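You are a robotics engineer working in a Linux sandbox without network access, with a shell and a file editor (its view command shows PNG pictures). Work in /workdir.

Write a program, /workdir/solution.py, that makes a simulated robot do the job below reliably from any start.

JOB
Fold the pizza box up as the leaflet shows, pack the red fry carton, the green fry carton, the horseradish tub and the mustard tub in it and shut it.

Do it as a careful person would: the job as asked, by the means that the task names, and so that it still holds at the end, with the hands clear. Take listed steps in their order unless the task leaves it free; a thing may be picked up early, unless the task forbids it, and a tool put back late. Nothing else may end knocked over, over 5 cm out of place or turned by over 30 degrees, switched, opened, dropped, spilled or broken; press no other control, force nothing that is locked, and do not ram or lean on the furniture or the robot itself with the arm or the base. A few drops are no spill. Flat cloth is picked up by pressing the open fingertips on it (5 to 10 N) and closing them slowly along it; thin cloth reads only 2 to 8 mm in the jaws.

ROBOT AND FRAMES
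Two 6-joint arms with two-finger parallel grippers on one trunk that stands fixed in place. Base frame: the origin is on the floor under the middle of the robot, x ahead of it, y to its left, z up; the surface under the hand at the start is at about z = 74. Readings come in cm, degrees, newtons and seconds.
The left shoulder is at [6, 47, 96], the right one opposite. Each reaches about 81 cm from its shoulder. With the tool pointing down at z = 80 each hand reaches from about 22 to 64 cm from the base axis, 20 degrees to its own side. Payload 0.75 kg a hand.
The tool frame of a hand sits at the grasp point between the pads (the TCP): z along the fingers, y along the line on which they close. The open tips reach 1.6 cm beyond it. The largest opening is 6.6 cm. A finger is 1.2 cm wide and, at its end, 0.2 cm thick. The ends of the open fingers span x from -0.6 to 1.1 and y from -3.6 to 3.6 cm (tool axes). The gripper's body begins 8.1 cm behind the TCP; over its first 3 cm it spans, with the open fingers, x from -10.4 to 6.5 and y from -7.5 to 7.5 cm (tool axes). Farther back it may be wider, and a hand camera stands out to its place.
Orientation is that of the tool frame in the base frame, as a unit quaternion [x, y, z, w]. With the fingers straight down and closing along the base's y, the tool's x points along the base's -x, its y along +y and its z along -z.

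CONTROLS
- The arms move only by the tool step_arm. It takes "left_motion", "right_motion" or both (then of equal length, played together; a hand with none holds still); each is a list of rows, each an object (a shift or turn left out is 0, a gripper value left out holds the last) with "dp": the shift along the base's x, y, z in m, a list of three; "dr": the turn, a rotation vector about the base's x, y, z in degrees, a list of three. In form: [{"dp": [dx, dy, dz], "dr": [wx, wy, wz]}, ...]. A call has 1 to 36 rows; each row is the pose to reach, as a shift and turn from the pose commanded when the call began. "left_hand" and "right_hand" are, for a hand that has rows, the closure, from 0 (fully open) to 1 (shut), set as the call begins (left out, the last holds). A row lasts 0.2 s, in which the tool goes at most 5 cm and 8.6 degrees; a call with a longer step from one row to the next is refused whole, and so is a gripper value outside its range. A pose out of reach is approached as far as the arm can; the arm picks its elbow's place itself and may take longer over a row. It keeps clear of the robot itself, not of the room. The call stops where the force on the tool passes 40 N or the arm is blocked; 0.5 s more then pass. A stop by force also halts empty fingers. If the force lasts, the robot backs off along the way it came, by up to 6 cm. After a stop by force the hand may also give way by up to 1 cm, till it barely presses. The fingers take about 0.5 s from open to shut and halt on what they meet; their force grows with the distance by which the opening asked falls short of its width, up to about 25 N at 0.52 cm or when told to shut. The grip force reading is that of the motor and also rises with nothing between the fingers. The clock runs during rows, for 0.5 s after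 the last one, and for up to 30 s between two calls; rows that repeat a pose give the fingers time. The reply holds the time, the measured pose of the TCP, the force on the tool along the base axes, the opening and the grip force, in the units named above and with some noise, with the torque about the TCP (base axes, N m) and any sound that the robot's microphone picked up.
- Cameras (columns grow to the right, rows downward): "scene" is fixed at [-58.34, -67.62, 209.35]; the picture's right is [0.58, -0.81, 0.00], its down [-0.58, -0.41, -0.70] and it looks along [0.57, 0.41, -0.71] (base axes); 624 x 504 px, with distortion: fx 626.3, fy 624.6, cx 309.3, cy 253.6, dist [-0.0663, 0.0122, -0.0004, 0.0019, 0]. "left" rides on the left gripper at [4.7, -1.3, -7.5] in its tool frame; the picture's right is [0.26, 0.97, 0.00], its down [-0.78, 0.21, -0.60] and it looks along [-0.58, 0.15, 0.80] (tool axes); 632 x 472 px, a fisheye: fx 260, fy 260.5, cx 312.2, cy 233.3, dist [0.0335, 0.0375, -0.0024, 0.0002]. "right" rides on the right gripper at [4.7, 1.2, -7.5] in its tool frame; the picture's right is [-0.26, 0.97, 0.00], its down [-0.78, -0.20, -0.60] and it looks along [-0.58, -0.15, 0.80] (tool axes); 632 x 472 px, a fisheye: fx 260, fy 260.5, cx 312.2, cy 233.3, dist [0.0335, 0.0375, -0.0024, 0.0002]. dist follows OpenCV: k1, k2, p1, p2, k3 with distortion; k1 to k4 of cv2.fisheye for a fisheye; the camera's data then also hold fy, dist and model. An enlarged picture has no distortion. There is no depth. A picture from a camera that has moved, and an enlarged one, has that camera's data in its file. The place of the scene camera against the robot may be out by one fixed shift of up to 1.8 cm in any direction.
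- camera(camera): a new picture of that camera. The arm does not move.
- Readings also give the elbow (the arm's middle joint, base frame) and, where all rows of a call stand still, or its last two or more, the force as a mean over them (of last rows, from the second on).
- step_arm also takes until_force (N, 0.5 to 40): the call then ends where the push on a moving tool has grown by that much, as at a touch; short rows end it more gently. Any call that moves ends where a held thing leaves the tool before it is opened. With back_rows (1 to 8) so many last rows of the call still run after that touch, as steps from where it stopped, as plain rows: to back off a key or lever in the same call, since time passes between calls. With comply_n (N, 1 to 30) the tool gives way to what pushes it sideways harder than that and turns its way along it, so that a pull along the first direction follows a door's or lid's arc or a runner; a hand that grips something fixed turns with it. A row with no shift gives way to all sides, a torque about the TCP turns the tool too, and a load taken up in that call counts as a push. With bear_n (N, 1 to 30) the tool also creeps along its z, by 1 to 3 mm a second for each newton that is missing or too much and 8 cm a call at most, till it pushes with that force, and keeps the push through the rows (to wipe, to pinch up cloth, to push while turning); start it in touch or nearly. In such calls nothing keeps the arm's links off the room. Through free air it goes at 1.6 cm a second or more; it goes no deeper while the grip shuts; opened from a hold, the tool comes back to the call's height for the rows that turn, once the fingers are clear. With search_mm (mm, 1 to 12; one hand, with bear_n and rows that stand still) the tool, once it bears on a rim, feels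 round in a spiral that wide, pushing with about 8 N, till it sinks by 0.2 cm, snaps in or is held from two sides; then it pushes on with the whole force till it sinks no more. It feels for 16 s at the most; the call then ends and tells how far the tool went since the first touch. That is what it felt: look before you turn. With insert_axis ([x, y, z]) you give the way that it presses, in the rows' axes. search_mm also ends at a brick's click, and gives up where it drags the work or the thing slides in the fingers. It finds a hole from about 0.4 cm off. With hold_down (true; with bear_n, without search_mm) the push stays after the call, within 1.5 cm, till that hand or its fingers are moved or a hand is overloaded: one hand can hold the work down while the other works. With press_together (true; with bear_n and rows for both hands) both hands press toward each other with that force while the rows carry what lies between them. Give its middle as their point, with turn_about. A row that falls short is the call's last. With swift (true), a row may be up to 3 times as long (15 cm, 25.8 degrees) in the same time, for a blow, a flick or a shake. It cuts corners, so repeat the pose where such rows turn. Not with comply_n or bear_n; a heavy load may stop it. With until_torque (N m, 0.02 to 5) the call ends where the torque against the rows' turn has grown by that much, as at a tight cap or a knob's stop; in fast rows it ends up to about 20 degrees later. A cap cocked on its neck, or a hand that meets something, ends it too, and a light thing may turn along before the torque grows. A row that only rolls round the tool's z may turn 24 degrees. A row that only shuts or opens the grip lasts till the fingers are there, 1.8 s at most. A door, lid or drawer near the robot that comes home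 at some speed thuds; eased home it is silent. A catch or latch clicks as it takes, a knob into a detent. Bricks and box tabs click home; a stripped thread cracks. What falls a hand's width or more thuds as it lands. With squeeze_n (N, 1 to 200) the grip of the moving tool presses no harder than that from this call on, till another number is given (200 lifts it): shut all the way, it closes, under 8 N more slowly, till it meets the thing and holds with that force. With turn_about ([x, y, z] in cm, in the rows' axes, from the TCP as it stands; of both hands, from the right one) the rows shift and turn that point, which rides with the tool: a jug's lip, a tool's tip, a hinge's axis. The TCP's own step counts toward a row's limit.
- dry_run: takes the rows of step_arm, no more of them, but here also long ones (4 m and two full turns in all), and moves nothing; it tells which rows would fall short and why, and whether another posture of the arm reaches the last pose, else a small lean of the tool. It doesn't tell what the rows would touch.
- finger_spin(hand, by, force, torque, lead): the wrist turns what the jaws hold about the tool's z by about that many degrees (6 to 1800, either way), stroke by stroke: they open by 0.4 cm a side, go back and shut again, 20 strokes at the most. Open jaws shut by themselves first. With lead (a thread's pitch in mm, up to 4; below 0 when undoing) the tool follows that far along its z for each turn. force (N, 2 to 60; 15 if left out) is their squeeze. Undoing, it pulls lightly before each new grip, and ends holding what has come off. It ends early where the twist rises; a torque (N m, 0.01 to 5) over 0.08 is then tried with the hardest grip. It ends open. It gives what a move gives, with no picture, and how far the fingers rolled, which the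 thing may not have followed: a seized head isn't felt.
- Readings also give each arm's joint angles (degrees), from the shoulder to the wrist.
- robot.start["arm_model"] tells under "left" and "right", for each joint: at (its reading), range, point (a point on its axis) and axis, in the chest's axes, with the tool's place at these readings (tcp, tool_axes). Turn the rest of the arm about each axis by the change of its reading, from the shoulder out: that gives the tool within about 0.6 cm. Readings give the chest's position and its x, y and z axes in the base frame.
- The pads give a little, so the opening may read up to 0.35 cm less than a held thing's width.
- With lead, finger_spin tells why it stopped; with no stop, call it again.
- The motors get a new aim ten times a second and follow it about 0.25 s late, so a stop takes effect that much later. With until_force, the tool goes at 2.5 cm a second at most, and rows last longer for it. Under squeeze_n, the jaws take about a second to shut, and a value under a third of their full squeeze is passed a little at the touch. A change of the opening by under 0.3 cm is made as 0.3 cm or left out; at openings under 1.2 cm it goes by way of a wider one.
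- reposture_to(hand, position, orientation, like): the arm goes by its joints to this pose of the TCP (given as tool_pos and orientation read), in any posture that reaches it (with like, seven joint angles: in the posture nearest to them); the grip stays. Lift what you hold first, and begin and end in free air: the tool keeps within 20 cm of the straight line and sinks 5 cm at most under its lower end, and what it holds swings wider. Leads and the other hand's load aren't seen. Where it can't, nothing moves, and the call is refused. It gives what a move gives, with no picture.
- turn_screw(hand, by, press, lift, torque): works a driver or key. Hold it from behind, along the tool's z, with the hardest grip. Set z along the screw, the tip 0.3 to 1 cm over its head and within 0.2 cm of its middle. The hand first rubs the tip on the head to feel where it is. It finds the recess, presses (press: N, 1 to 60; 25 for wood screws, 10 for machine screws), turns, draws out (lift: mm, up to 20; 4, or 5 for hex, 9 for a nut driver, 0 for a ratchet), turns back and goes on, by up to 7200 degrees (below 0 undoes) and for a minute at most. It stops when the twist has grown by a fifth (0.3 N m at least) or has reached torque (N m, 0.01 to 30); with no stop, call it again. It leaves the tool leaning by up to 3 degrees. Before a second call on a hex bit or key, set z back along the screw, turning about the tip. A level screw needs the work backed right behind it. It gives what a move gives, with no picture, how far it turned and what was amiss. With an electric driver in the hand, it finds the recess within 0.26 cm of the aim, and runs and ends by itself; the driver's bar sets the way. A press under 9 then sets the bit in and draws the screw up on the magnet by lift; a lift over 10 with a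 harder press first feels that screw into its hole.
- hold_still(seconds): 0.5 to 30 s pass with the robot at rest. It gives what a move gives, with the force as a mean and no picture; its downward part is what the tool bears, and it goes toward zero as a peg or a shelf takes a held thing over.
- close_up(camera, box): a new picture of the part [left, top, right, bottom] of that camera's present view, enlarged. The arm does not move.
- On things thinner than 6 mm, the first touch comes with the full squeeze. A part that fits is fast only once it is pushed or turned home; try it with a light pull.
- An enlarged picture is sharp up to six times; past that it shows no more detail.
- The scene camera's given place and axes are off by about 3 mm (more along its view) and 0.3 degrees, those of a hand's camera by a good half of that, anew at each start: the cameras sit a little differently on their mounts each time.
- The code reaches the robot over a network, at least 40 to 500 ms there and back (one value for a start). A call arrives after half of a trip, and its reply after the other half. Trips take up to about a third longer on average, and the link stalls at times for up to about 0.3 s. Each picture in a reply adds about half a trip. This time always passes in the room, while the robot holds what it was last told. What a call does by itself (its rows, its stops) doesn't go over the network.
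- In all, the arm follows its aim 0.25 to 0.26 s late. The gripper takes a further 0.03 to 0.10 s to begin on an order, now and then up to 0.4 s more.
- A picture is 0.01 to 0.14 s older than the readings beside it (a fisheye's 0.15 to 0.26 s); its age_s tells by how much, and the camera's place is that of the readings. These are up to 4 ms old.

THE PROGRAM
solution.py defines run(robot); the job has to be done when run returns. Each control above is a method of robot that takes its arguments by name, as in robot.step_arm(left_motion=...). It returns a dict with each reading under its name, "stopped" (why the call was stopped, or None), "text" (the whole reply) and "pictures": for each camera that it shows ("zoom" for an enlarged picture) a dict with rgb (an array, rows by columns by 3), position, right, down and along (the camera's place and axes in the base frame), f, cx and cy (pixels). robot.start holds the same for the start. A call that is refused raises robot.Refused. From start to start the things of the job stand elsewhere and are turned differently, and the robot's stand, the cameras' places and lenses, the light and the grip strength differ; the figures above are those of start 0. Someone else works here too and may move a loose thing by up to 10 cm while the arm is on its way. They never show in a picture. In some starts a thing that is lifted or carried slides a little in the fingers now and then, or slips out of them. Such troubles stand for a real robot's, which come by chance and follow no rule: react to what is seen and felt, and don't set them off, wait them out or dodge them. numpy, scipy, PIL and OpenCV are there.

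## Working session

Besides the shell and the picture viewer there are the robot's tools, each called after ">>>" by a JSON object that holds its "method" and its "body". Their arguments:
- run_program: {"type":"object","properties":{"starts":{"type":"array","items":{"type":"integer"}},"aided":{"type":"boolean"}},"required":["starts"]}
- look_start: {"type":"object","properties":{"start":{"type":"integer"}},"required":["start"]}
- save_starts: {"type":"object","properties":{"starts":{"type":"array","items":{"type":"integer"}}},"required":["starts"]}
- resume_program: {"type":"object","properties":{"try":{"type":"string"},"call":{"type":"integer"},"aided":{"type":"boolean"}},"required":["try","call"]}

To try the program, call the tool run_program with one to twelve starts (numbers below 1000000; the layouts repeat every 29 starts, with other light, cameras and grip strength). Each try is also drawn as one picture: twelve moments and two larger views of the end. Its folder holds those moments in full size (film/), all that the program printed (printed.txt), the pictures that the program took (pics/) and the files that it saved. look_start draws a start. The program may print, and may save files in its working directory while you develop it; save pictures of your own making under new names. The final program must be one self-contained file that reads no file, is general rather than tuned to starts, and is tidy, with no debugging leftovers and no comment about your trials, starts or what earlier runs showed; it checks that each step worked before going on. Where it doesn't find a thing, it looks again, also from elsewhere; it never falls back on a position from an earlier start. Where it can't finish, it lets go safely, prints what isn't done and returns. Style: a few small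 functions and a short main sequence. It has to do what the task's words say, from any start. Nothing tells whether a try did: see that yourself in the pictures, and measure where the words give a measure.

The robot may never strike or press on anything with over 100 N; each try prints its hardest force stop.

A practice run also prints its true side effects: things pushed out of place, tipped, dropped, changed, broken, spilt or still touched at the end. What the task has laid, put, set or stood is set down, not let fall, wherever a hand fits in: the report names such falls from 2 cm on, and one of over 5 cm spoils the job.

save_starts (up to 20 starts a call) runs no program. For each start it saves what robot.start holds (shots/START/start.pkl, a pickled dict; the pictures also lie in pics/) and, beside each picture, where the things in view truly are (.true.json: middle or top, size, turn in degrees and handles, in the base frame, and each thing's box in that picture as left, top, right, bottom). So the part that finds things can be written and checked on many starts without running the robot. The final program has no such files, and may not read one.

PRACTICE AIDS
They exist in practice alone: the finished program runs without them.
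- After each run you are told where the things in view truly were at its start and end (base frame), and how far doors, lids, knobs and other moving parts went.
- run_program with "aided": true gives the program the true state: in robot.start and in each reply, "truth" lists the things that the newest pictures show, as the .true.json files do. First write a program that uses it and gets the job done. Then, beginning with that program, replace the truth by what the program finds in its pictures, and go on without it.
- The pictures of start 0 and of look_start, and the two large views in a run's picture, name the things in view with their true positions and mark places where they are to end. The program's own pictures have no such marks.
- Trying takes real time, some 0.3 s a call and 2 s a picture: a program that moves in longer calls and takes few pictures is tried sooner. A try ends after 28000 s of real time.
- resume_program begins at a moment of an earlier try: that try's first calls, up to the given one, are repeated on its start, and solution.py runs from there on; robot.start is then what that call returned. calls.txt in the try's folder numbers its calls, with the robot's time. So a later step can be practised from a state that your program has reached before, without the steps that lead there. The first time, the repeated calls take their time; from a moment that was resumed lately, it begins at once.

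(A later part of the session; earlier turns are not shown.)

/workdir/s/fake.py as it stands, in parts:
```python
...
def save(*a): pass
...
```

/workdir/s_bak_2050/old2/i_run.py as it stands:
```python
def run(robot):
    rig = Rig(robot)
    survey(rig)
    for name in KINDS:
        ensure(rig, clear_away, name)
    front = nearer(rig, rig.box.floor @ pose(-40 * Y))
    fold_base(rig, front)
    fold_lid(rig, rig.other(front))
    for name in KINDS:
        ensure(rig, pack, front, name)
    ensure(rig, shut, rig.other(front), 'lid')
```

```bash
cd /workdir/runs; ls 089_start211 089_start211/film 089_start211/pics | head -150; cat 089_start211/printed.txt; tail -40 089_start211/calls.txt
```

```text
089_start211:
calls.txt
film
film.png
pics
printed.txt
solution.py

089_start211/film:
00_0s.png
01_46s.png
02_104s.png
03_146s.png
04_208s.png
05_297s.png
06_386s.png
07_534s.png
08_748s.png
09_944s.png
10_1105s.png
11_1260s.png

089_start211/pics:
000_left.json
000_left.png
000_right.json
000_right.png
000_scene.json
000_scene.png
004_left.json
004_left.png
008_right.json
008_right.png
011_left.json
011_left.png
015_right.json
015_right.png
019_left.json
019_left.png
023_right.json
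023_right.png
027_zoom.json
027_zoom.png
028_zoom.json
028_zoom.png
029_left.json
029_left.png
030_right.json
030_right.png
031_zoom.json
031_zoom.png
035_right.json
035_right.png
043_right.json
043_right.png
049_right.json
049_right.png
053_left.json
053_left.png
064_left.json
064_left.png
068_left.json
068_left.png
072_zoom.json
072_zoom.png
073_right.json
073_right.png
077_zoom.json
077_zoom.png
078_left.json
078_left.png
085_zoom.json
085_zoom.png
086_right.json
086_right.png
087_left.json
087_left.png
091_zoom.json
091_zoom.png
092_right.json
092_right.png
095_zoom.json
095_zoom.png
096_left.json
096_left.png
101_zoom.json
101_zoom.png
102_right.json
102_right.png
103_left.json
103_left.png
105_zoom.json
105_zoom.png
106_left.json
106_left.png
112_zoom.json
112_zoom.png
113_right.json
113_right.png
121_zoom.json
121_zoom.png
122_right.json
122_right.png
125_zoom.json
125_zoom.png
126_right.json
126_right.png
135_zoom.json
135_zoom.png
136_right.json
136_right.png
147_zoom.json
147_zoom.png
148_right.json
148_right.png
149_zoom.json
149_zoom.png
150_right.json
150_right.png
153_zoom.json
153_zoom.png
154_left.json
154_left.png
160_zoom.json
160_zoom.png
161_right.json
161_right.png
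170_zoom.json
170_zoom.png
171_right.json
171_right.png
173_zoom.json
173_zoom.png
174_right.json
174_right.png
184_zoom.json
184_zoom.png
185_right.json
185_right.png
198_zoom.json
198_zoom.png
199_right.json
199_right.png
200_zoom.json
200_zoom.png
201_right.json
201_right.png
206_zoom.json
206_zoom.png
207_right.json
540 1170.3 s step_arm
541 1171.5 s step_arm
542 1172.7 s step_arm
543 1173.8 s step_arm
544 1175.0 s step_arm
545 1176.2 s step_arm
546 1178.0 s step_arm
547 1179.0 s step_arm
548 1180.5 s step_arm
549 1181.9 s step_arm
550 1183.1 s step_arm
551 1184.3 s step_arm
552 1185.3 s step_arm
553 1186.5 s step_arm
554 1187.6 s step_arm
555 1189.8 s step_arm
556 1190.9 s step_arm
557 1191.0 s close_up
558 1191.1 s camera
559 1198.2 s step_arm
560 1199.4 s step_arm
561 1200.4 s step_arm
562 1201.3 s step_arm
563 1206.0 s step_arm
564 1207.8 s step_arm
565 1209.8 s step_arm
566 1212.2 s step_arm
567 1214.9 s step_arm
568 1221.5 s step_arm
569 1223.9 s step_arm
570 1226.8 s step_arm
571 1234.5 s step_arm
572 1234.6 s close_up
573 1234.8 s camera
574 1234.9 s camera
575 1240.5 s close_up
576 1254.0 s step_arm
577 1256.4 s step_arm
578 1258.0 s step_arm
579 1259.7 s step_arm
```

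```bash
cd /workdir/s; cat f_fold.py
```

```text
# ---------------------------------------------------------------- holding and sliding

def release(rig):
    if rig.held:
        lift_off(rig, rig.held[0])
        rig.held = None


def hold(rig, arm, spot, away, press, coming=({},), bearings=range(0, 360, 15)):
    """Presses the box down at a spot, the hand as far towards away (box axes) as can be and clear of the coming folds."""
    def at(bearing, lean, flip, height=0.0):
        return rig.box.floor @ leaning(np.add(spot, height * Z), bearing, lean, flip)

    def cost(bearing, lean, flip):
        return lean / 15 - (carry(inv(rig.box.floor) @ at(bearing, lean, flip), PALM[:, :3]) @ away - PALM[:, 3]).min() / 2

    if rig.held and rig.held[:2] == (arm, spot) and arm.push.any():
        return
    release(rig)
    drag(rig, 1.8)
    things = np.concatenate([clutter(rig)] + [rig.box.bent(angles).points() for angles in coming])
    option = choose(rig, arm, product(bearings, (15, 25, 35, 45, 55), SIGNS), lambda *o: [at(*o), at(*o, 7)], things, cost, alone=True)
    say('hold', option)
    if room(rig, arm, arm.solve(at(*option, 2.1)), things, OPEN, FINGERS) < 0.5:
        park(rig, rig.other(arm))
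    approach(rig, arm, lambda: at(*option, 2.1), OPEN)
    rig.move(arm, [at(*option, 0.5), (at(*option), -Z * press)], speed=1)
    rig.held = arm, spot, away, press, coming, bearings


def steady(rig):
    """A stop of either arm takes the push off the holding hand; this puts it back."""
    if rig.held:
        hold(rig, *rig.held)


def slide(rig, spots, where, goal, width, press, look=None):
    """Slides a thing over the table to the frame goal, each of the given arms pressing on one of its spots."""
    def at(spot, bearing, lean, flip, share=0.0, height=0.0):
        return nudge(where(), gap(where(), goal) * share) @ leaning(spot + height * Z, bearing, lean, flip)

    def way(option):
        pull = at(*option, 1)[:3, 3] - at(*option)[:3, 3]
        pull = 0.4 * press * pull / max(1, np.linalg.norm(pull)) - press * Z
        return [at(*option, 0, 1.3), at(*option, 0, 0.5)] + [(at(*option), -press * Z * k / 3) for k in (1, 2, 3)] + [
            (at(*option, share), pull) for share in np.linspace(0, 1, count)]

    chosen = {}
    for arm in spots:
        options = product(spots[arm], range(0, 360, 15), (0, 15, 30) if width == OPEN else (20, 30, 38, 45, 50, 54, 58), SIGNS)
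        chosen[arm] = choose(rig, arm, options, lambda *o: [at(*o, 0, 3), at(*o), at(*o, 1), at(*o, 1, 3)], around(rig),
                             lambda spot, bearing, lean, flip: lean / 10 + np.linalg.norm(spot - spots[arm][0]) / 8, alone=True)
        say('slide', arm.name, chosen[arm])
        if not approach(rig, arm, lambda: at(*chosen[arm], 0, 2.1), width, look, 1.8):
            return False
    count = 3 + int(max(np.linalg.norm(gap(at(*option), at(*option, 1))[:3]) for option in chosen.values()))
    rig.play({arm: arm.plan(way(option), 9, 20) for arm, option in chosen.items()}, rest=2)
    lift_off(rig, *chosen)
    return True


def station(rig, work):
    """Where the box is to stand for folding its 'walls' or its 'lid', or for 'packing'; it keeps the way round that it lies."""
    way, ahead = -np.sign(rig.box.floor[1, 1]), max(36, rig.edge + 7.5)
    places = {'walls': (max(39.5, ahead + 1.5), 10 * way), 'lid': (max(39.5, ahead), 10 * way),
              'packing': (ahead, 0.8 + (2.6 - (ahead - 36) / 3) * way)}
    return (*places[work], 90 + 90 * way)


def drag(rig, slack=1.2):
    """Brings the box to its station; while the lid lies flat, a second hand on it turns the box as well."""
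    flat, front = max(rig.box.angles['side', s] for s in SIGNS) < 10, rig.front
    spots = {front: [y * Y + 0.4 * Z for y in ((-4, 2, -12, -18) if flat else (0, 4, -3, -5))
                     if cdist(carry(rig.box.floor, [y * Y]), clutter(rig)).min() > 4]}
    if rig.box.angles['back'] < 10:
        spots[rig.other(front)] = [y * Y + 0.4 * Z for y in (27, 30, 22)]
    for slack in (slack, 1.2, 1.5, 1.8, 1.8, 1.8, 1.8):
        goal = standing(*rig.station[:2], rig.station[2] if len(spots) > 1 else rig.box.place[2])
        off = gap(rig.box.floor, goal)
        if not spots[front] or np.linalg.norm(off[:3]) < slack and abs(off[5]) < 3 * slack:
            return
        release(rig)
        park(rig, rig.other(front))
        if slide(rig, spots, lambda: rig.box.floor, goal, OPEN, 8):
            rig.box = Box(rig.box.place + 0.85 * off[[0, 1, 5]], rig.box.angles)
            observe(rig, eyes=list(spots))
            tell(rig, 'dragged')
    raise Failed('the box does not slide')


# ---------------------------------------------------------------- folding

def prying(H, inset, flip, tilt, level, width=OPEN, height=CARD / 2):
    return astride(H, np.array([-inset, 0, height]), level, -width / 2, flip, tilt)


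def pry(rig, arm, name, length, lifted, inset, along, flip, tilt):
    """Lifts a flat panel: one fingertip bears on the card behind its crease, the other takes the edge, and the hand rocks back."""
    for level in (88, 88, 87.3, 88.7) * 2:
        def at(*more):
            return prying(rig.box.crease(name, along), inset, flip, tilt, *more)

        def rocking(rise, width, press):
            return at(level + rise, width), along_axes(rig.box.crease(name), (-3, 0, -press))

        approach(rig, arm, lambda: at(level, OPEN, 1.5), OPEN)
        held = rig.move(arm, [at(level, OPEN, 0.5), (at(level), -19 * Z)], speed=1)
        held = held and rig.move(arm, [rocking(0, length + inset - 0.15, 19)], grip=length - 1.2, squeeze_n=11, rest=6)
        tell(rig, 'taken', arm.width)
        for rises in ((1, 2, 4, 6, 8, 10, 12, 15, 18, 21), range(24, 43, 3)):
            press = 18 if rises[0] == 1 or np.linalg.norm(arm.force) < 27 else 11
            held = held and rig.move(arm, [rocking(rise, arm.width, press) for rise in rises]) and arm.width > length - 1.0
        if held:
            rig.move(arm, [rocking(rise, arm.width, 7) for rise in (38, 33, 28)])
            rig.move(arm, [at(level + 24, OPEN, 0.6), at(level, OPEN, 0.7), at(level, OPEN, 3)], grip=OPEN, squeeze_n=200)
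        else:
            rig.move(arm, [shifted(arm.tool(), 3 * Z)], grip=OPEN, squeeze_n=200)
        observe(rig, lifted if held else {}, [arm], 0)
        steady(rig)
        tell(rig, 'pried', held)
        if held:
            return
    raise Failed('a panel would not come off the table')


def raise_side(rig, arm, name):
    """Pries a side wall off the table and pushes it so far over that it springs back to upright."""
    inset, s = 6 - WALL, name[1]
    hold(rig, rig.other(arm), (-2.2 * s, 5.5, 0.4), Y, 15, [{('side', 1): 90, ('side', -1): 90}])

    def at(along, flip, tilt, tip):
        return astride(rig.box.crease(name, along), tip, np.interp(tip[2], (0, 3), (88.5, 90)), OPEN / 2, flip, tilt)

    def poses(along, flip, tilt):
        lifting = [prying(rig.box.crease(name, along), inset, flip, tilt, level) for level in (130, 88.5)]
        return lifting + [at(along, flip, tilt, arc(WALL, angle)) for angle in (90, 150)]

    def pushing(angle):
        tip = arc(WALL, angle) - (0.06, 0, 1.3 - angle / 200) if angle < 90 else arc(WALL - 0.8, angle) + arc(CARD / 2, angle - 90)
        across = np.interp(angle, (20, 90, 130), (2, 4, 6))
        inward = 1 + across * np.tan(np.radians(60 - angle)) if angle < 60 else 0
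        return at(*option, tip), along_axes(rig.box.crease(name), arc(across, angle + 90) - arc(inward, angle))

    option = choose(rig, arm, product((-3 * s, -5 * s, -7 * s), SIGNS, range(-25, 26, 5)), poses, around(rig),
                    lambda along, flip, tilt: abs(tilt) / 5 + abs(along) / 2)
    say('panel', name, option)
    if rig.box.angles[name] < 12:
        pry(rig, arm, name, WALL, {name: 22}, inset, *option)
    travel(rig, arm, at(*option, np.array([WALL + 0.4, 0, 2.8])), OPEN)
    rig.settle(arm, at(*option, np.array([WALL + 0.4, 0, 2.8])))
    rig.move(arm, [at(*option, np.array([WALL + 0.3, 0, 0.4]))], speed=1)
    if rig.move(arm, [pushing(angle) for angle in np.linspace(19, 150, 20)], speed=1, rest=1):
        rig.insist(arm, -Z)
        tell(rig, 'top', arm.force.round(), arm.push)
        rig.wait(15)
    leaving = [*(arc(WALL - 0.7, angle) for angle in np.linspace(130, 75, 5)), np.array([1.5, 0, 7])]
    rig.move(arm, [at(*option, tip) for tip in leaving], speed=1.5)
    ears = [(ear, s) for ear in ('front ear', 'back ear')]
    rig.box = rig.box.bent(dict.fromkeys(ears, -25))
    if observe(rig, {name: 88}, [arm]).angles[name] < 65:
        rig.box = rig.box.bent(dict.fromkeys(ears, 0))
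        return False
    observe(rig, {name: 90, **dict.fromkeys(ears, -25)}, [arm], 0)
    return True


def fold_ear(rig, arm, name):
    """Takes a front ear from above and turns it so far that it springs back square to its wall."""
    hold(rig, rig.other(arm), (0, 5.5, 0.4), Y, 15)
    side = PANELS[name][0]
    end = np.sign(rig.box.bent({side: 90}).crease(name)[2, 1])

    def at(flip, angle, box=None):
        H = (box or rig.box.bent({side: 90})).crease(name, 3.2 * end)
        return slanting(H, arc(3.4, angle), angle, 0, end, flip)

    def over():
        return pose(at(flip, rig.box.angles[name], rig.box)[:3, 3], at(flip, 20)[:3, :3])

    flip, = choose(rig, arm, product(SIGNS), lambda flip: [at(flip, a) for a in (20, 60, 100, 157)], around(rig))
    approach(rig, arm, lambda: shifted(over(), 3 * Z), 4.5)
    rig.move(arm, [over(), at(flip, 20)], speed=1.5)
    rig.move(arm, [at(flip, 20)], grip=0, squeeze_n=10, rest=5)
    rig.move(arm, [at(flip, a) for a in np.linspace(20, 157, 24)[1:]], spin=6.5, rest=6)
    rig.wait(5)
    pinched = arm.width > 0.1
    tell(rig, 'ear top', arm.width)
    rig.move(arm, [at(flip, a) for a in np.linspace(157, 90, 12)[1:]], spin=6.5)
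    rig.move(arm, [shifted(at(flip, 90), up * Z) for up in (0, 0, 0, 4)], grip=2.5, squeeze_n=200)
    return observe(rig, {name: 89 if pinched else 20}, [arm], 0 if pinched else ANY).angles[name] > 65


def rolled(front, fold, radius=3.5):
    """A point on the inner wall's outer face and the way to push it, in the front crease's frame; fold is its angle to the wall."""
    box = Box((0, 0, 0), {'front': front, 'top': min(fold, 90), 'inner': max(0, fold - 90)})
    tip = arc(radius, box.angles['inner']) + arc(CARD / 2, box.angles['inner'] - 90)
    return carry(inv(box.crease('front')) @ box.crease('inner'), tip), arc(1, front + fold + 90)


def raise_front(rig, arm, name):
    """Pries the front's end off the table, gets under it and pushes the wall up and its top over."""
    hold(rig, rig.other(arm), (0, 5.5, 0.4), Y, 15)
    way = [(np.array([11.9, 0, 3]), 0 * Z, 85), (np.array([11.8, 0, 0.1]), 0 * Z, 65), (np.array([9.9, 0, 0.1]), 0 * Z, 58)]
    way += [(*rolled(front, 22, np.interp(front, (20, 70), (3.5, 2))), max(58, front)) for front in np.linspace(20, 90, 8)]
    way += [(*rolled(90, fold, 2), 90) for fold in np.linspace(22, 95, 6)[1:]]

    def poses(flip, tilt):
        return [astride(rig.box.crease(name), tip, elevation, OPEN / 2, flip, tilt) for tip, _, elevation in way]

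    option = least_tilt(rig, arm, 20, lambda *o: poses(*o)[::2], around(rig))
    say('sweep', option)
    if rig.box.frames['inner'][2, 2] > np.cos(np.radians(12)):
        pry(rig, arm, 'top', 5.89, {'inner': 14}, 0.2, 0, *option)
    first, *path = poses(*option)
    travel(rig, arm, first, OPEN)
    rig.settle(arm, first)
    pushes = [along_axes(rig.box.crease(name), (2 if k < 10 else 8) * push) for k, (_, push, _) in enumerate(way[1:])]
    rig.move(arm, list(zip(path, pushes)), speed=1.2, rest=6)
    tell(rig, 'sweep', arm.force.round())
    rig.move(arm, path[:9:-1] + [shifted(path[10], 3 * Z)], speed=1.5)
    return observe(rig, {name: 47, 'top': 39, 'inner': 16}, [arm]).angles[name] > 30


def straddling(rig, flip, tip, width, push=0, elevation=90):
    """A hand across the front wall, placed by the tip of its inner finger, and its downward push."""
    return astride(rig.box.crease('front'), np.array(tip, float), elevation, -width / 2, flip), -push * Z


def fold_inner(rig, arm, at):
    """Stands the front wall up and folds its inner wall down between the fingers."""
    def raising():
        front = rig.box.angles['front']
        if rig.box.angles['top'] + rig.box.angles['inner'] > 88 and front > 30:
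            return [at(tip + arc(OPEN, 145), OPEN, 0, 55) for tip in (arc(10, 43), arc(3.8, 30), arc(3.8, 60), arc(3.8, 88))]
        tips = {angle: rolled(angle, max(angle, 45))[0] for angle in range(18, 91, 8) if angle > min(front - 3, 45)}
        return [at(tips[min(tips)] + 3 * X, OPEN)] + [at(tip, OPEN, 3 * (angle > 70), 105 - 0.3 * angle) for angle, tip in tips.items()]

    approach(rig, arm, lambda: raising()[0][0], OPEN)
    if (rig.move(arm, raising()[1:], speed=1.5) and rig.move(arm, [at(rolled(90, 100)[0], 4.6, 3, 78)], grip=4.6, speed=0.5)
            and rig.move(arm, [at((-3.9, 0, 3), 4.4, 5)], speed=0.7)):
        rig.move(arm, [at((-1.6, 0, 0.6), 2, 8), at((-0.8, 0, 0.8), 1, 3)], speed=0.6, grip=0, squeeze_n=14, rest=2)
    tell(rig, 'closed', arm.width, arm.force.round())


def lock_inner(rig, arm, at):
    """Squeezes the double wall and draws it down; tells whether its tabs were heard to click."""
    rig.clicks = 0
    for squeeze in (9, 13, 17):
        if not 0.5 < arm.width < 3.5:
            break
        for push in (0, -5, 5, -5, 0):
            rig.move(arm, [at((-arm.width, 0, 1), arm.width + 0.15, push)], grip=0, squeeze_n=200, rest=2)
            tell(rig, 'squeezed', arm.width, arm.force.round())
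            if arm.width < 0.95:
                break
        for push in range(16, 45, 7):
            if not rig.clicks and arm.width > 0.5 and arm.force[2] < 28 and arm.tool()[2, 3] > TABLE + 2:
                rig.move(arm, [at((-0.85, 0, 0.5), 1, push)], grip=0, squeeze_n=squeeze, rest=1)
                tell(rig, 'pushed', push, arm.width, arm.force.round())
        rig.move(arm, [at((-0.85, 0, 0.5), 1)])
        if rig.clicks:
            break
        rig.move(arm, [at((-1.2, 0, 1.2), 1.7)], grip=1.7, squeeze_n=200, rest=1)
    return rig.clicks > 0


def roll_front(rig, arm, name):
    """Rolls the front wall over the ears and locks it in the floor."""
    if rig.box.angles['front'] < 15 and not raise_front(rig, arm, 'front'):
        return False
    hold(rig, rig.other(arm), (0, 5.5, 0.4), Y, 15)
    tips = (5, 0, 8), (-4, 0, 6), (-4, 0, 1)
    flip, = choose(rig, arm, product(SIGNS), lambda flip: [straddling(rig, flip, tip, OPEN)[0] for tip in tips], clutter(rig))
    at = partial(straddling, rig, flip)
    fold_inner(rig, arm, at)
    locked = lock_inner(rig, arm, at)
    T = at((-0.85, 0, 0.8), 1)[0] if locked else arm.tool()
    rig.move(arm, [T, T, T, shifted(T, 7 * Z)], grip=4 if locked else OPEN, squeeze_n=200)
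    if locked:
        rig.box = rig.box.bent({'front': 89.5, 'top': 81.5, name: 98, **dict.fromkeys(product(('side', 'front ear'), SIGNS), 90)})
    observe(rig, {} if locked else {'front': 54, 'top': 50, name: 50}, [arm])
    return locked


def push_ear(rig, arm, name):
    """Pushes a back ear round with the shut fingers, far enough that it stays square to its wall."""
    rig.station = station(rig, 'lid')
    hold(rig, rig.other(arm), (0, -1, 0.4), -Y, 15)
    start = rig.box.angles[name] - 22

    def at(bearing, lean, flip, angle):
        H = rig.box.crease(name, 3.9 * np.sign(rig.box.crease(name)[2, 1]))
        T, normal = leaning(carry(H, arc(4, angle)), bearing, lean, flip), along_axes(H, arc(1, angle + 90))
        thickness = CARD / 2 + np.abs(normal @ T[:3, :3]) @ (0.6, 0.35, 0.7)
        return shifted(T, 0.8 * T[:3, 2] - thickness * normal), 2 * normal * (angle > start)

    option = choose(rig, arm, product(range(0, 360, 30), range(0, 51, 10), SIGNS), lambda *o: [at(*o, a)[0] for a in (start, 60, 157)],
                    around(rig), lambda bearing, lean, flip: lean / 12)
    say('ear', option)
    approach(rig, arm, lambda: shifted(at(*option, start)[0], 4.5 * Z), 0)
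    sweep = [at(*option, a) for a in np.linspace(start, 157, 16)]
    rig.move(arm, sweep[:5], speed=1.2, rest=1)
    arm.learn()
    rig.move(arm, sweep[5:], speed=1.2, rest=20)
    tell(rig, 'ear top')
    over = shifted(at(*option, 70)[0], 4 * Z)
    rig.move(arm, [at(*option, a)[0] for a in (135, 112, 90, 70)] + [over], speed=1.5)
    rig.move(arm, [over], grip=OPEN, rest=2)
    return observe(rig, {name: 96}, [arm]).angles[name] > 65


def raise_lid(rig, arm, name):
    """Pries the flap off the table, gets under the lid and pushes the back wall up."""
    hold(rig, rig.other(arm), (0, -1, 0.4), -Y, 15)
    way = [(np.array([28.9, 0, 3]), 85), (np.array([28.6, 0, 0.5]), 65), (np.array([26.0, 0, 0.5]), 50)]
    way += [(arc(25.7, angle), 50) for angle in (*np.linspace(5, 104, 12), 90, 75, 60)] + [(arc(30, 52), 50)]

    def poses(flip, tilt):
        return [astride(rig.box.crease(name), tip, elevation, OPEN / 2, flip, tilt) for tip, elevation in way]

    if rig.box.frames['flap'][2, 2] > np.cos(np.radians(12)):
        option = choose(rig, arm, product((0, -3, 3), SIGNS, range(-20, 21, 10)),
                        lambda along, *o: [prying(rig.box.crease('flap', along), 1.3, *o, level) for level in (130, 88.5)],
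                        around(rig), lambda along, flip, tilt: abs(along) / 2 + abs(tilt) / 10)
        say('lid pry', option)
        pry(rig, arm, 'flap', 4.51, {'flap': 23}, 1.3, *option)
    option = least_tilt(rig, arm, 40, lambda *o: poses(*o)[::2], clutter(rig))
    say('lid sweep', option)
    first, *path = poses(*option)
    travel(rig, arm, first, OPEN)
    rig.settle(arm, first)
    rig.move(arm, path[:14], speed=1.5)
    rig.wait(10)
    rig.move(arm, path[14:])
    return observe(rig, {name: 34}, [arm]).frames['lid'][2, 2] < np.cos(np.radians(20))


def bend(rig, arm, name, alongs, end, tilts, top):
    """Takes a panel that stands free by its faces and rolls it round its crease; tells whether it stayed in the jaws."""
    start = rig.box.angles[name]

    def at(flip, tilt, along, angle, out=0.0):
        return slanting(rig.box.crease(name), arc(3 - tilt / 150, angle, along), angle, tilt, end, flip, 0, out)

    def poses(*option):
        return [at(*option, start, 4)] + [at(*option, angle) for angle in np.linspace(start, top, 4)]

    option = choose(rig, arm, product(SIGNS, tilts, alongs), poses, clutter(rig),
                    lambda flip, tilt, along: abs(tilt - tilts[0]) / 10 + abs(along - alongs[0]) / 3)
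    say('bend', name, option)
    approach(rig, arm, lambda: at(*option, start, 4), OPEN)
    rig.move(arm, [at(*option, start)], speed=1.5)
    rig.move(arm, [at(*option, start)], grip=0, squeeze_n=200, rest=2)
    tell(rig, 'pinched', arm.width)
    rig.move(arm, [at(*option, a) for a in np.linspace(start, top, 20)[1:]], spin=7, rest=15)
    tell(rig, 'rolled', arm.width, arm.force.round())
    pinched = arm.width > 0.1
    rig.move(arm, [at(*option, a) for a in np.linspace(top, 75, 8)[1:]], spin=7)
    rig.move(arm, [at(*option, 75, out) for out in (0, 0, 0, 4.5)], grip=2.5)
    return pinched


def crimp(rig, arm, name):
    """Bites a bent wing flat against the lid, so that it stays square when it is let go; tells whether both were in the jaws."""
    def at(flip, tilt, angle, width, inset, lift=2.0, out=0.0):
        return slanting(rig.box.crease(name, 6 * name[1]), np.array([-inset, 0, lift]), angle, -tilt, name[1], flip, width / 2, out)

    def poses(*option):
        stops = (135, 5.4, 1.3, -1.7, 6), (135, 5.4, 1.3, -1.7), (135, 5.4, 1.4, -0.5), (157, 3.7, 3.3, -0.5)
        return [at(*option, *stop) for stop in stops]

    option = choose(rig, arm, product(SIGNS, (25, 15, 5, 0)), poses, np.r_[clutter(rig), carry(rig.box.frames['flap'], SHEETS['flap'])],
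                    lambda flip, tilt: max(0, tilt - (5 if flip == name[1] else 15)) / 5 + 2 * rig.tried.count((name, (flip, tilt))))
    rig.tried.append((name, option))
    say('crimp', name, option)
    approach(rig, arm, lambda: at(*option, 135, 5.4, 1.3, -1.7, 6), 5.4)
    rig.move(arm, [at(*option, 135, 5.4, 1.3, -1.7), at(*option, 135, 5.4, 1.4)], speed=1.5)
    for angle, width, inset in ((145, 4.6, 2.3), (155, 3.8, 3.4)):
        rig.move(arm, [at(*option, angle, width, inset)], grip=width, speed=0.6, rest=1)
        tell(rig, 'biting')
    rig.move(arm, [at(*option, 167, 1, 3.4)], grip=0, speed=0.4, rest=15)
    tell(rig, 'shut', arm.width, arm.force.round())
    bitten = 0.35 < arm.width < 1.3
    rig.move(arm, [at(*option, 155, OPEN, 2.3, -0.8, out) for out in (0, 0, 6)], grip=OPEN, speed=1.5)
    return bitten


def fold_wing(rig, arm, name):
    hold(rig, rig.other(arm), (0, 5, 0.4), -0.3 * Y, 20)
    if rig.box.angles[name] < 55:
        felt = bend(rig, arm, name, (4.6 * name[1],), name[1], (20, 10, 30, 0), 128)
        observe(rig, {name: 70 if felt else 30, 'flap': 0}, [arm], 0 if felt else ANY)
        steady(rig)
        tell(rig, 'bent')
    if rig.box.angles[name] < 55:
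        return False
    felt = crimp(rig, arm, name)
    return observe(rig, {name: 98 if felt else 70}, [arm], 28).angles[name] > 85


def fold_flap(rig, arm, name):
    """The flap is left springy: pressing on the front wall, it is what keeps the box shut."""
    hold(rig, rig.other(arm), (0, -1, 0.4), -Y, 15)
    felt = bend(rig, arm, name, (0, -2 * arm.sign, -4 * arm.sign), -arm.sign, (70, 80, 75, 65, 60, 90), 116)
    return observe(rig, {name: 64 if felt else 20}, [arm], 0 if felt else ANY).angles[name] > 50


def lid_way(back, lid):
    """Fingertip, elevation, its offset and the grip for the stops that take the lid from the given angles down onto the box.
    A fresh lid crease is stiff and carries the back wall up with it; once it has been bent, the wall is raised by itself."""
    def on_lid(back, lid, radius, off=0.3, width=OPEN, elevation=25):
        tip = arc(5.31, back) + arc(radius, back + lid) + arc(off, back + lid - 90)
        return tip, max(elevation, np.degrees(np.arcsin(np.clip(-tip[0] / OPEN, 0, 1)))), -width / 2, width

    if lid < 15:
        way = [on_lid(back, lid, 20, 4.2, 0, 33), on_lid(back, lid, 16.5, 2.5, 0, 30)]
        way += [on_lid(angle, lid, radius, 0.8, 0) for angle, radius in np.linspace((back, 16.5), (70, 13), 5)]
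        way += [on_lid(70, 0, 8, 0.8, 0), on_lid(76, 0, 10), on_lid(76, 0, 5.9)] + [on_lid(90, angle, 5.9) for angle in (0, 12, 25, 35)]
    else:
        way = [(np.array([x, 0, z]), 45, 0, 0) for x, z in ((13, 3), (9, 0.6), (4.3, 0.6))]
        way += [(arc(4.4, angle) + arc(0.4, angle - 90), 45, 0, 0) for angle in range(30, 91, 20)]
        way += [(arc(4.4, 89), 37, width / 2, width) for width in (1.5, 3.2, 4.9)]
    return way + [on_lid(90, angle, 5.9) for angle in (45, 58, 72, 83, 89, 94)]


def lower_lid(rig, arm):
    """Pushes the lid over with one finger while the other comes to back the box; gives the poses that go on to shut it."""
    way = lid_way(rig.box.angles['back'], rig.box.angles['lid'])

    def poses(flip, tilt):
        return [astride(rig.box.crease('back'), *stop[:3], flip, tilt) for stop in way]

    option = least_tilt(rig, arm, 40, poses, clutter(rig))
    say('shut', option)
    approach(rig, arm, lambda: poses(*option)[0], 0)
    path = poses(*option)
    for T, stop in zip(path[1:-4], way[1:]):
        if not rig.move(arm, [T], speed=1.2, grip=stop[3], rest=1):
            raise Failed('the lid does not come over')
        tell(rig, 'lid', arm.force.round(), rig.other(arm).force.round())
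    return path[-4:]


def ease_lid(rig, arm, low):
    """Lowers the lid till its flap is seen to hang just over the front wall; gives how far the hand had to go beyond its pose."""
    rig.box, beyond = rig.box.bent({'back': 90}), 0 * Z
    for _ in range(3):
        rig.move(arm, [shifted(low, beyond)], speed=0.5, rest=1)
        angles = observe(rig, {'lid': 67}, [rig.other(arm)], 0).angles
        short = 158 - angles['back'] - angles['lid']
        tell(rig, 'let go', round(short, 1))
        beyond = beyond - np.clip(short, -6, 9) / 10 * Z
        if short < 3:
            break
    if short > 9:
        raise Failed('the lid does not come down')
    return beyond


def tucking(rig, arm):
    """The poses in which shut fingers meet the hanging flap, guide it in behind the front wall and leave."""
    box, hinge = rig.box, np.array([-19.3, 0, 5.31])
    fold, touch = carry(inv(box.crease('front')) @ box.crease('flap'), [0 * X, arc(3.7, box.angles['flap'])])
    slope = np.degrees(np.arctan2(*(fold - hinge)[::-2])) - 10
    stops = [touch + (2, 0, 0.7), touch + (0.5, 0, 0.2)]
    stops += [hinge + arc(*polar) for polar in ((17, slope), (17, 4), (17.1, 1.2), (17.9, 2.2), (20, 4), (25, 9))]

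    def poses(flip, tilt):
        return [astride(box.crease('front'), tip, 25, 0, flip, tilt) for tip in stops]

    return poses(*least_tilt(rig, arm, 40, poses, clutter(rig)))


def tuck_flap(rig, arm, lower, deeper):
    """Guides the flap in with the other hand while the given one brings the lid down."""
    helper = rig.other(arm)
    first, *tuck = tucking(rig, helper)
    travel(rig, helper, first, 0)
    rig.settle(helper, first)
    rig.move(helper, tuck[:2], speed=0.5, rest=2)
    tell(rig, 'tucking', helper.force.round())
    rig.play({helper: helper.plan(tuck[2:4], 0.5), arm: arm.plan([lower], 0.15)}, rest=2)
    tell(rig, 'tucking', helper.force.round())
    rig.play({helper: helper.plan(tuck[4:5], 0.2), arm: arm.plan([(deeper, -3 * Z)], 0.2)}, rest=2)
    tell(rig, 'tucking', helper.force.round())
    rig.move(helper, tuck[5:], speed=1)


def shut(rig, arm, name):
    """Lowers the lid, tucks its flap in, presses it home and sees whether it stays down with the hands off."""
    helper = rig.other(arm)
    hold(rig, helper, (0, -9.55, 5.6), 0 * Y, 10, [{'back': 90, name: angle} for angle in (35, 45, 55, 65)], [270])
    low, lower, deeper, home = lower_lid(rig, arm)
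    rig.held = None
    rig.move(helper, [shifted(helper.tool(), along_axes(rig.box.floor, shift)) for shift in ((0, 0, 0.6), (0, -6, 2))])
    beyond = ease_lid(rig, arm, low)
    lower, deeper, home = shifted(lower, beyond), shifted(deeper, beyond), shifted(home, beyond / 2)
    tuck_flap(rig, arm, lower, deeper)
    rig.move(arm, [(home, -8 * Z)], speed=0.4, rest=8)
    tell(rig, 'tucking', helper.force.round())
    rig.move(arm, [lower, lower, lower, (home, -8 * Z)], speed=0.4, rest=20)
    tell(rig, 'tucking', helper.force.round())
    rig.move(arm, [shifted(home, along_axes(rig.box.floor, shift)) for shift in ((0, 0.3, 0.5), (0, 8, 16))])
    park(rig, arm)
    park(rig, helper)
    rig.box = rig.box.bent({'flap': 86})
    angles = observe(rig, {'back': 88, name: 93}, rig.arms).angles
    if angles['back'] + angles[name] > 173:
        return True
    observe(rig, {'back': 52, name: 54, 'flap': 45}, rig.arms)
    return False
```

View /workdir/runs/089_start211/film.png

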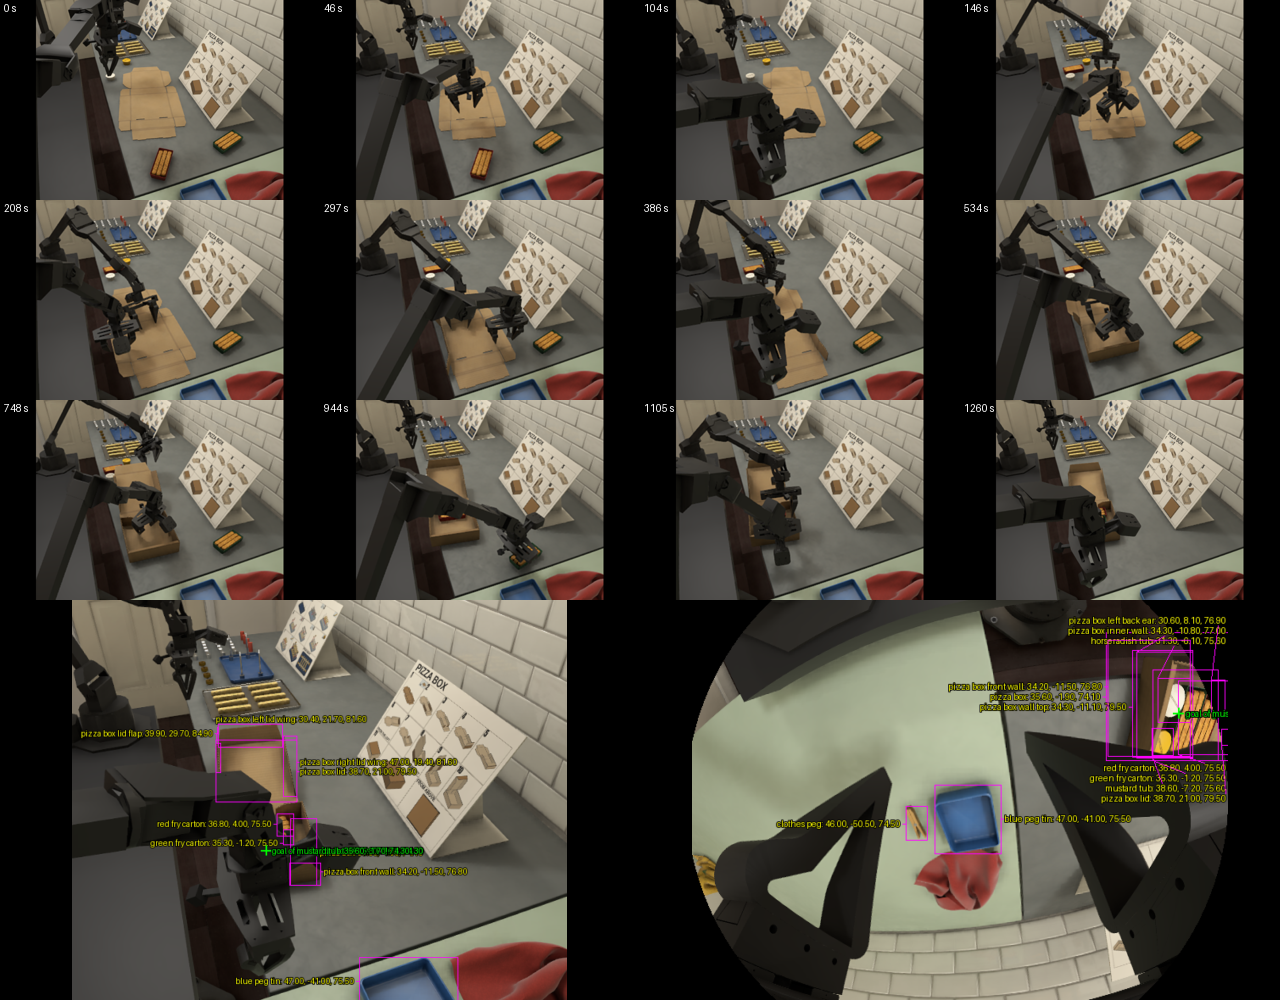

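```bash
cd /workdir/s; cat i_run.py h_main.py; ls /workdir/runs/089_start211/pics | tail -40 | grep png; tail -90 /workdir/runs/089_start211/calls.txt | head -55
```

```text
def label(step):
    name = step[-1] if isinstance(step[-1], str) else ('left ', 'right ')[step[-1][1] > 0] + step[-1][0]
    return f"{step[0].__name__.replace('_', ' ')} ({name})"


def run(robot):
    rig, left = Rig(robot), None
    try:
        survey(rig)
        rig.front, rig.station = nearer(rig, rig.box.floor @ pose(-40 * Y)), station(rig, 'walls')
        left = steps(rig)
        while left:
            ensure(rig, *left[0])
            left.pop(0)
    except (Failed, robot.Refused, ValueError) as error:
        print(f'Stopped: {error}. Not done:', ', '.join(map(label, left)) if left else 'the whole job')
    withdraw(rig)
# ---------------------------------------------------------------- the job

def ensure(rig, step, *arguments):
    """Does a step until it is seen or felt to have worked."""
    trouble = 'it did not come right'
    for _ in range(5):
        try:
            done = step(rig, *arguments)
            tell(rig, 'DONE' if done else 'NOT DONE', step.__name__, arguments[-1])
            if done:
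                return
        except (Failed, rig.robot.Refused) as error:
            trouble = error
            tell(rig, 'TROUBLE', repr(error)[:150], traced(error))
            withdraw(rig)
            observe(rig, {name: angle for name, angle in rig.box.angles.items() if abs(angle) > 10}, rig.arms, 0)
    raise Failed(trouble)


def steps(rig):
    """The leaflet's folds in their order, the packing and the shutting."""
    front, back = rig.front, rig.other(rig.front)
    return [*[(clear_away, name) for name in KINDS],
            *[(raise_side, front, ('side', s)) for s in (-front.sign, front.sign)],
            *[(fold_ear, front, ('front ear', s)) for s in (-front.sign, front.sign)],
            (raise_front, front, 'front'), (roll_front, front, 'inner'),
            *[(push_ear, back, ('back ear', s)) for s in (back.sign, -back.sign)],
            (raise_lid, back, 'back'),
            *[(fold_wing, back, ('wing', s)) for s in (back.sign, -back.sign)],
            (fold_flap, back, 'flap'),
            *[(pack, name) for name in KINDS],
            (shut, back, 'lid')]


569_right.png
570_zoom.png
572_zoom.png
573_right.png
574_zoom.png
576_zoom.png
577_right.png
578_zoom.png
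584_zoom.png
585_left.png
586_zoom.png
588_zoom.png
589_left.png
590_zoom.png
611_zoom.png
612_right.png
627_zoom.png
628_left.png
629_right.png
630_zoom.png
490 1043.8 s step_arm
491 1044.8 s step_arm
492 1049.3 s step_arm
493 1052.7 s step_arm
494 1060.6 s step_arm
495 1063.0 s step_arm
496 1064.2 s step_arm
497 1065.2 s step_arm
498 1065.2 s close_up
499 1065.4 s camera
500 1067.7 s camera
501 1068.7 s step_arm
502 1069.7 s step_arm
503 1072.5 s step_arm
504 1074.9 s step_arm
505 1075.0 s camera
506 1079.7 s step_arm
507 1079.7 s close_up
508 1079.8 s camera
509 1082.2 s close_up
510 1091.6 s step_arm
511 1091.7 s close_up
512 1091.8 s camera
513 1094.5 s close_up
514 1104.5 s step_arm
515 1104.6 s close_up
516 1104.8 s camera
517 1107.3 s close_up
518 1115.6 s step_arm
519 1115.7 s close_up
520 1115.8 s camera
521 1118.4 s close_up
522 1126.3 s step_arm
523 1126.4 s close_up
524 1126.5 s camera
525 1129.0 s close_up
526 1137.0 s step_arm
527 1138.0 s step_arm
528 1139.8 s step_arm
529 1147.2 s step_arm
530 1148.4 s step_arm
531 1148.5 s close_up
532 1148.6 s camera
533 1150.9 s close_up
534 1158.1 s step_arm
535 1158.2 s close_up
536 1158.3 s camera
537 1161.0 s close_up
538 1167.7 s step_arm
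539 1168.7 s step_arm
540 1170.3 s step_arm
541 1171.5 s step_arm
542 1172.7 s step_arm
543 1173.8 s step_arm
544 1175.0 s step_arm
```

```bash
cd /workdir/runs/089_start211/pics; ls *.png | tail -48 | tr '\n' ' '; python3 - <<'E'
from PIL import Image, ImageDraw
import glob
fs=sorted(glob.glob('*.png'))[-30:]
W=320;H=240
im=Image.new('RGB',(6*W,5*H))
for i,f in enumerate(fs):
    a=Image.open(f).convert('RGB'); a.thumbnail((W,H)); im.paste(a,((i%6)*W,(i//6)*H)); ImageDraw.Draw(im).text(((i%6)*W+3,(i//6)*H+3),f,fill='yellow')
im.save('/workdir/my/a.png')
E
```

```text
495_right.png 502_zoom.png 503_right.png 504_zoom.png 505_right.png 510_right.png 512_zoom.png 513_right.png 518_zoom.png 519_right.png 521_right.png 524_left.png 532_zoom.png 533_left.png 534_left.png 538_left.png 540_left.png 550_zoom.png 551_left.png 552_left.png 557_left.png 559_zoom.png 560_right.png 561_zoom.png 563_zoom.png 564_right.png 565_zoom.png 568_zoom.png 569_right.png 570_zoom.png 572_zoom.png 573_right.png 574_zoom.png 576_zoom.png 577_right.png 578_zoom.png 584_zoom.png 585_left.png 586_zoom.png 588_zoom.png 589_left.png 590_zoom.png 611_zoom.png 612_right.png 627_zoom.png 628_left.png 629_right.png 630_zoom.png 
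```

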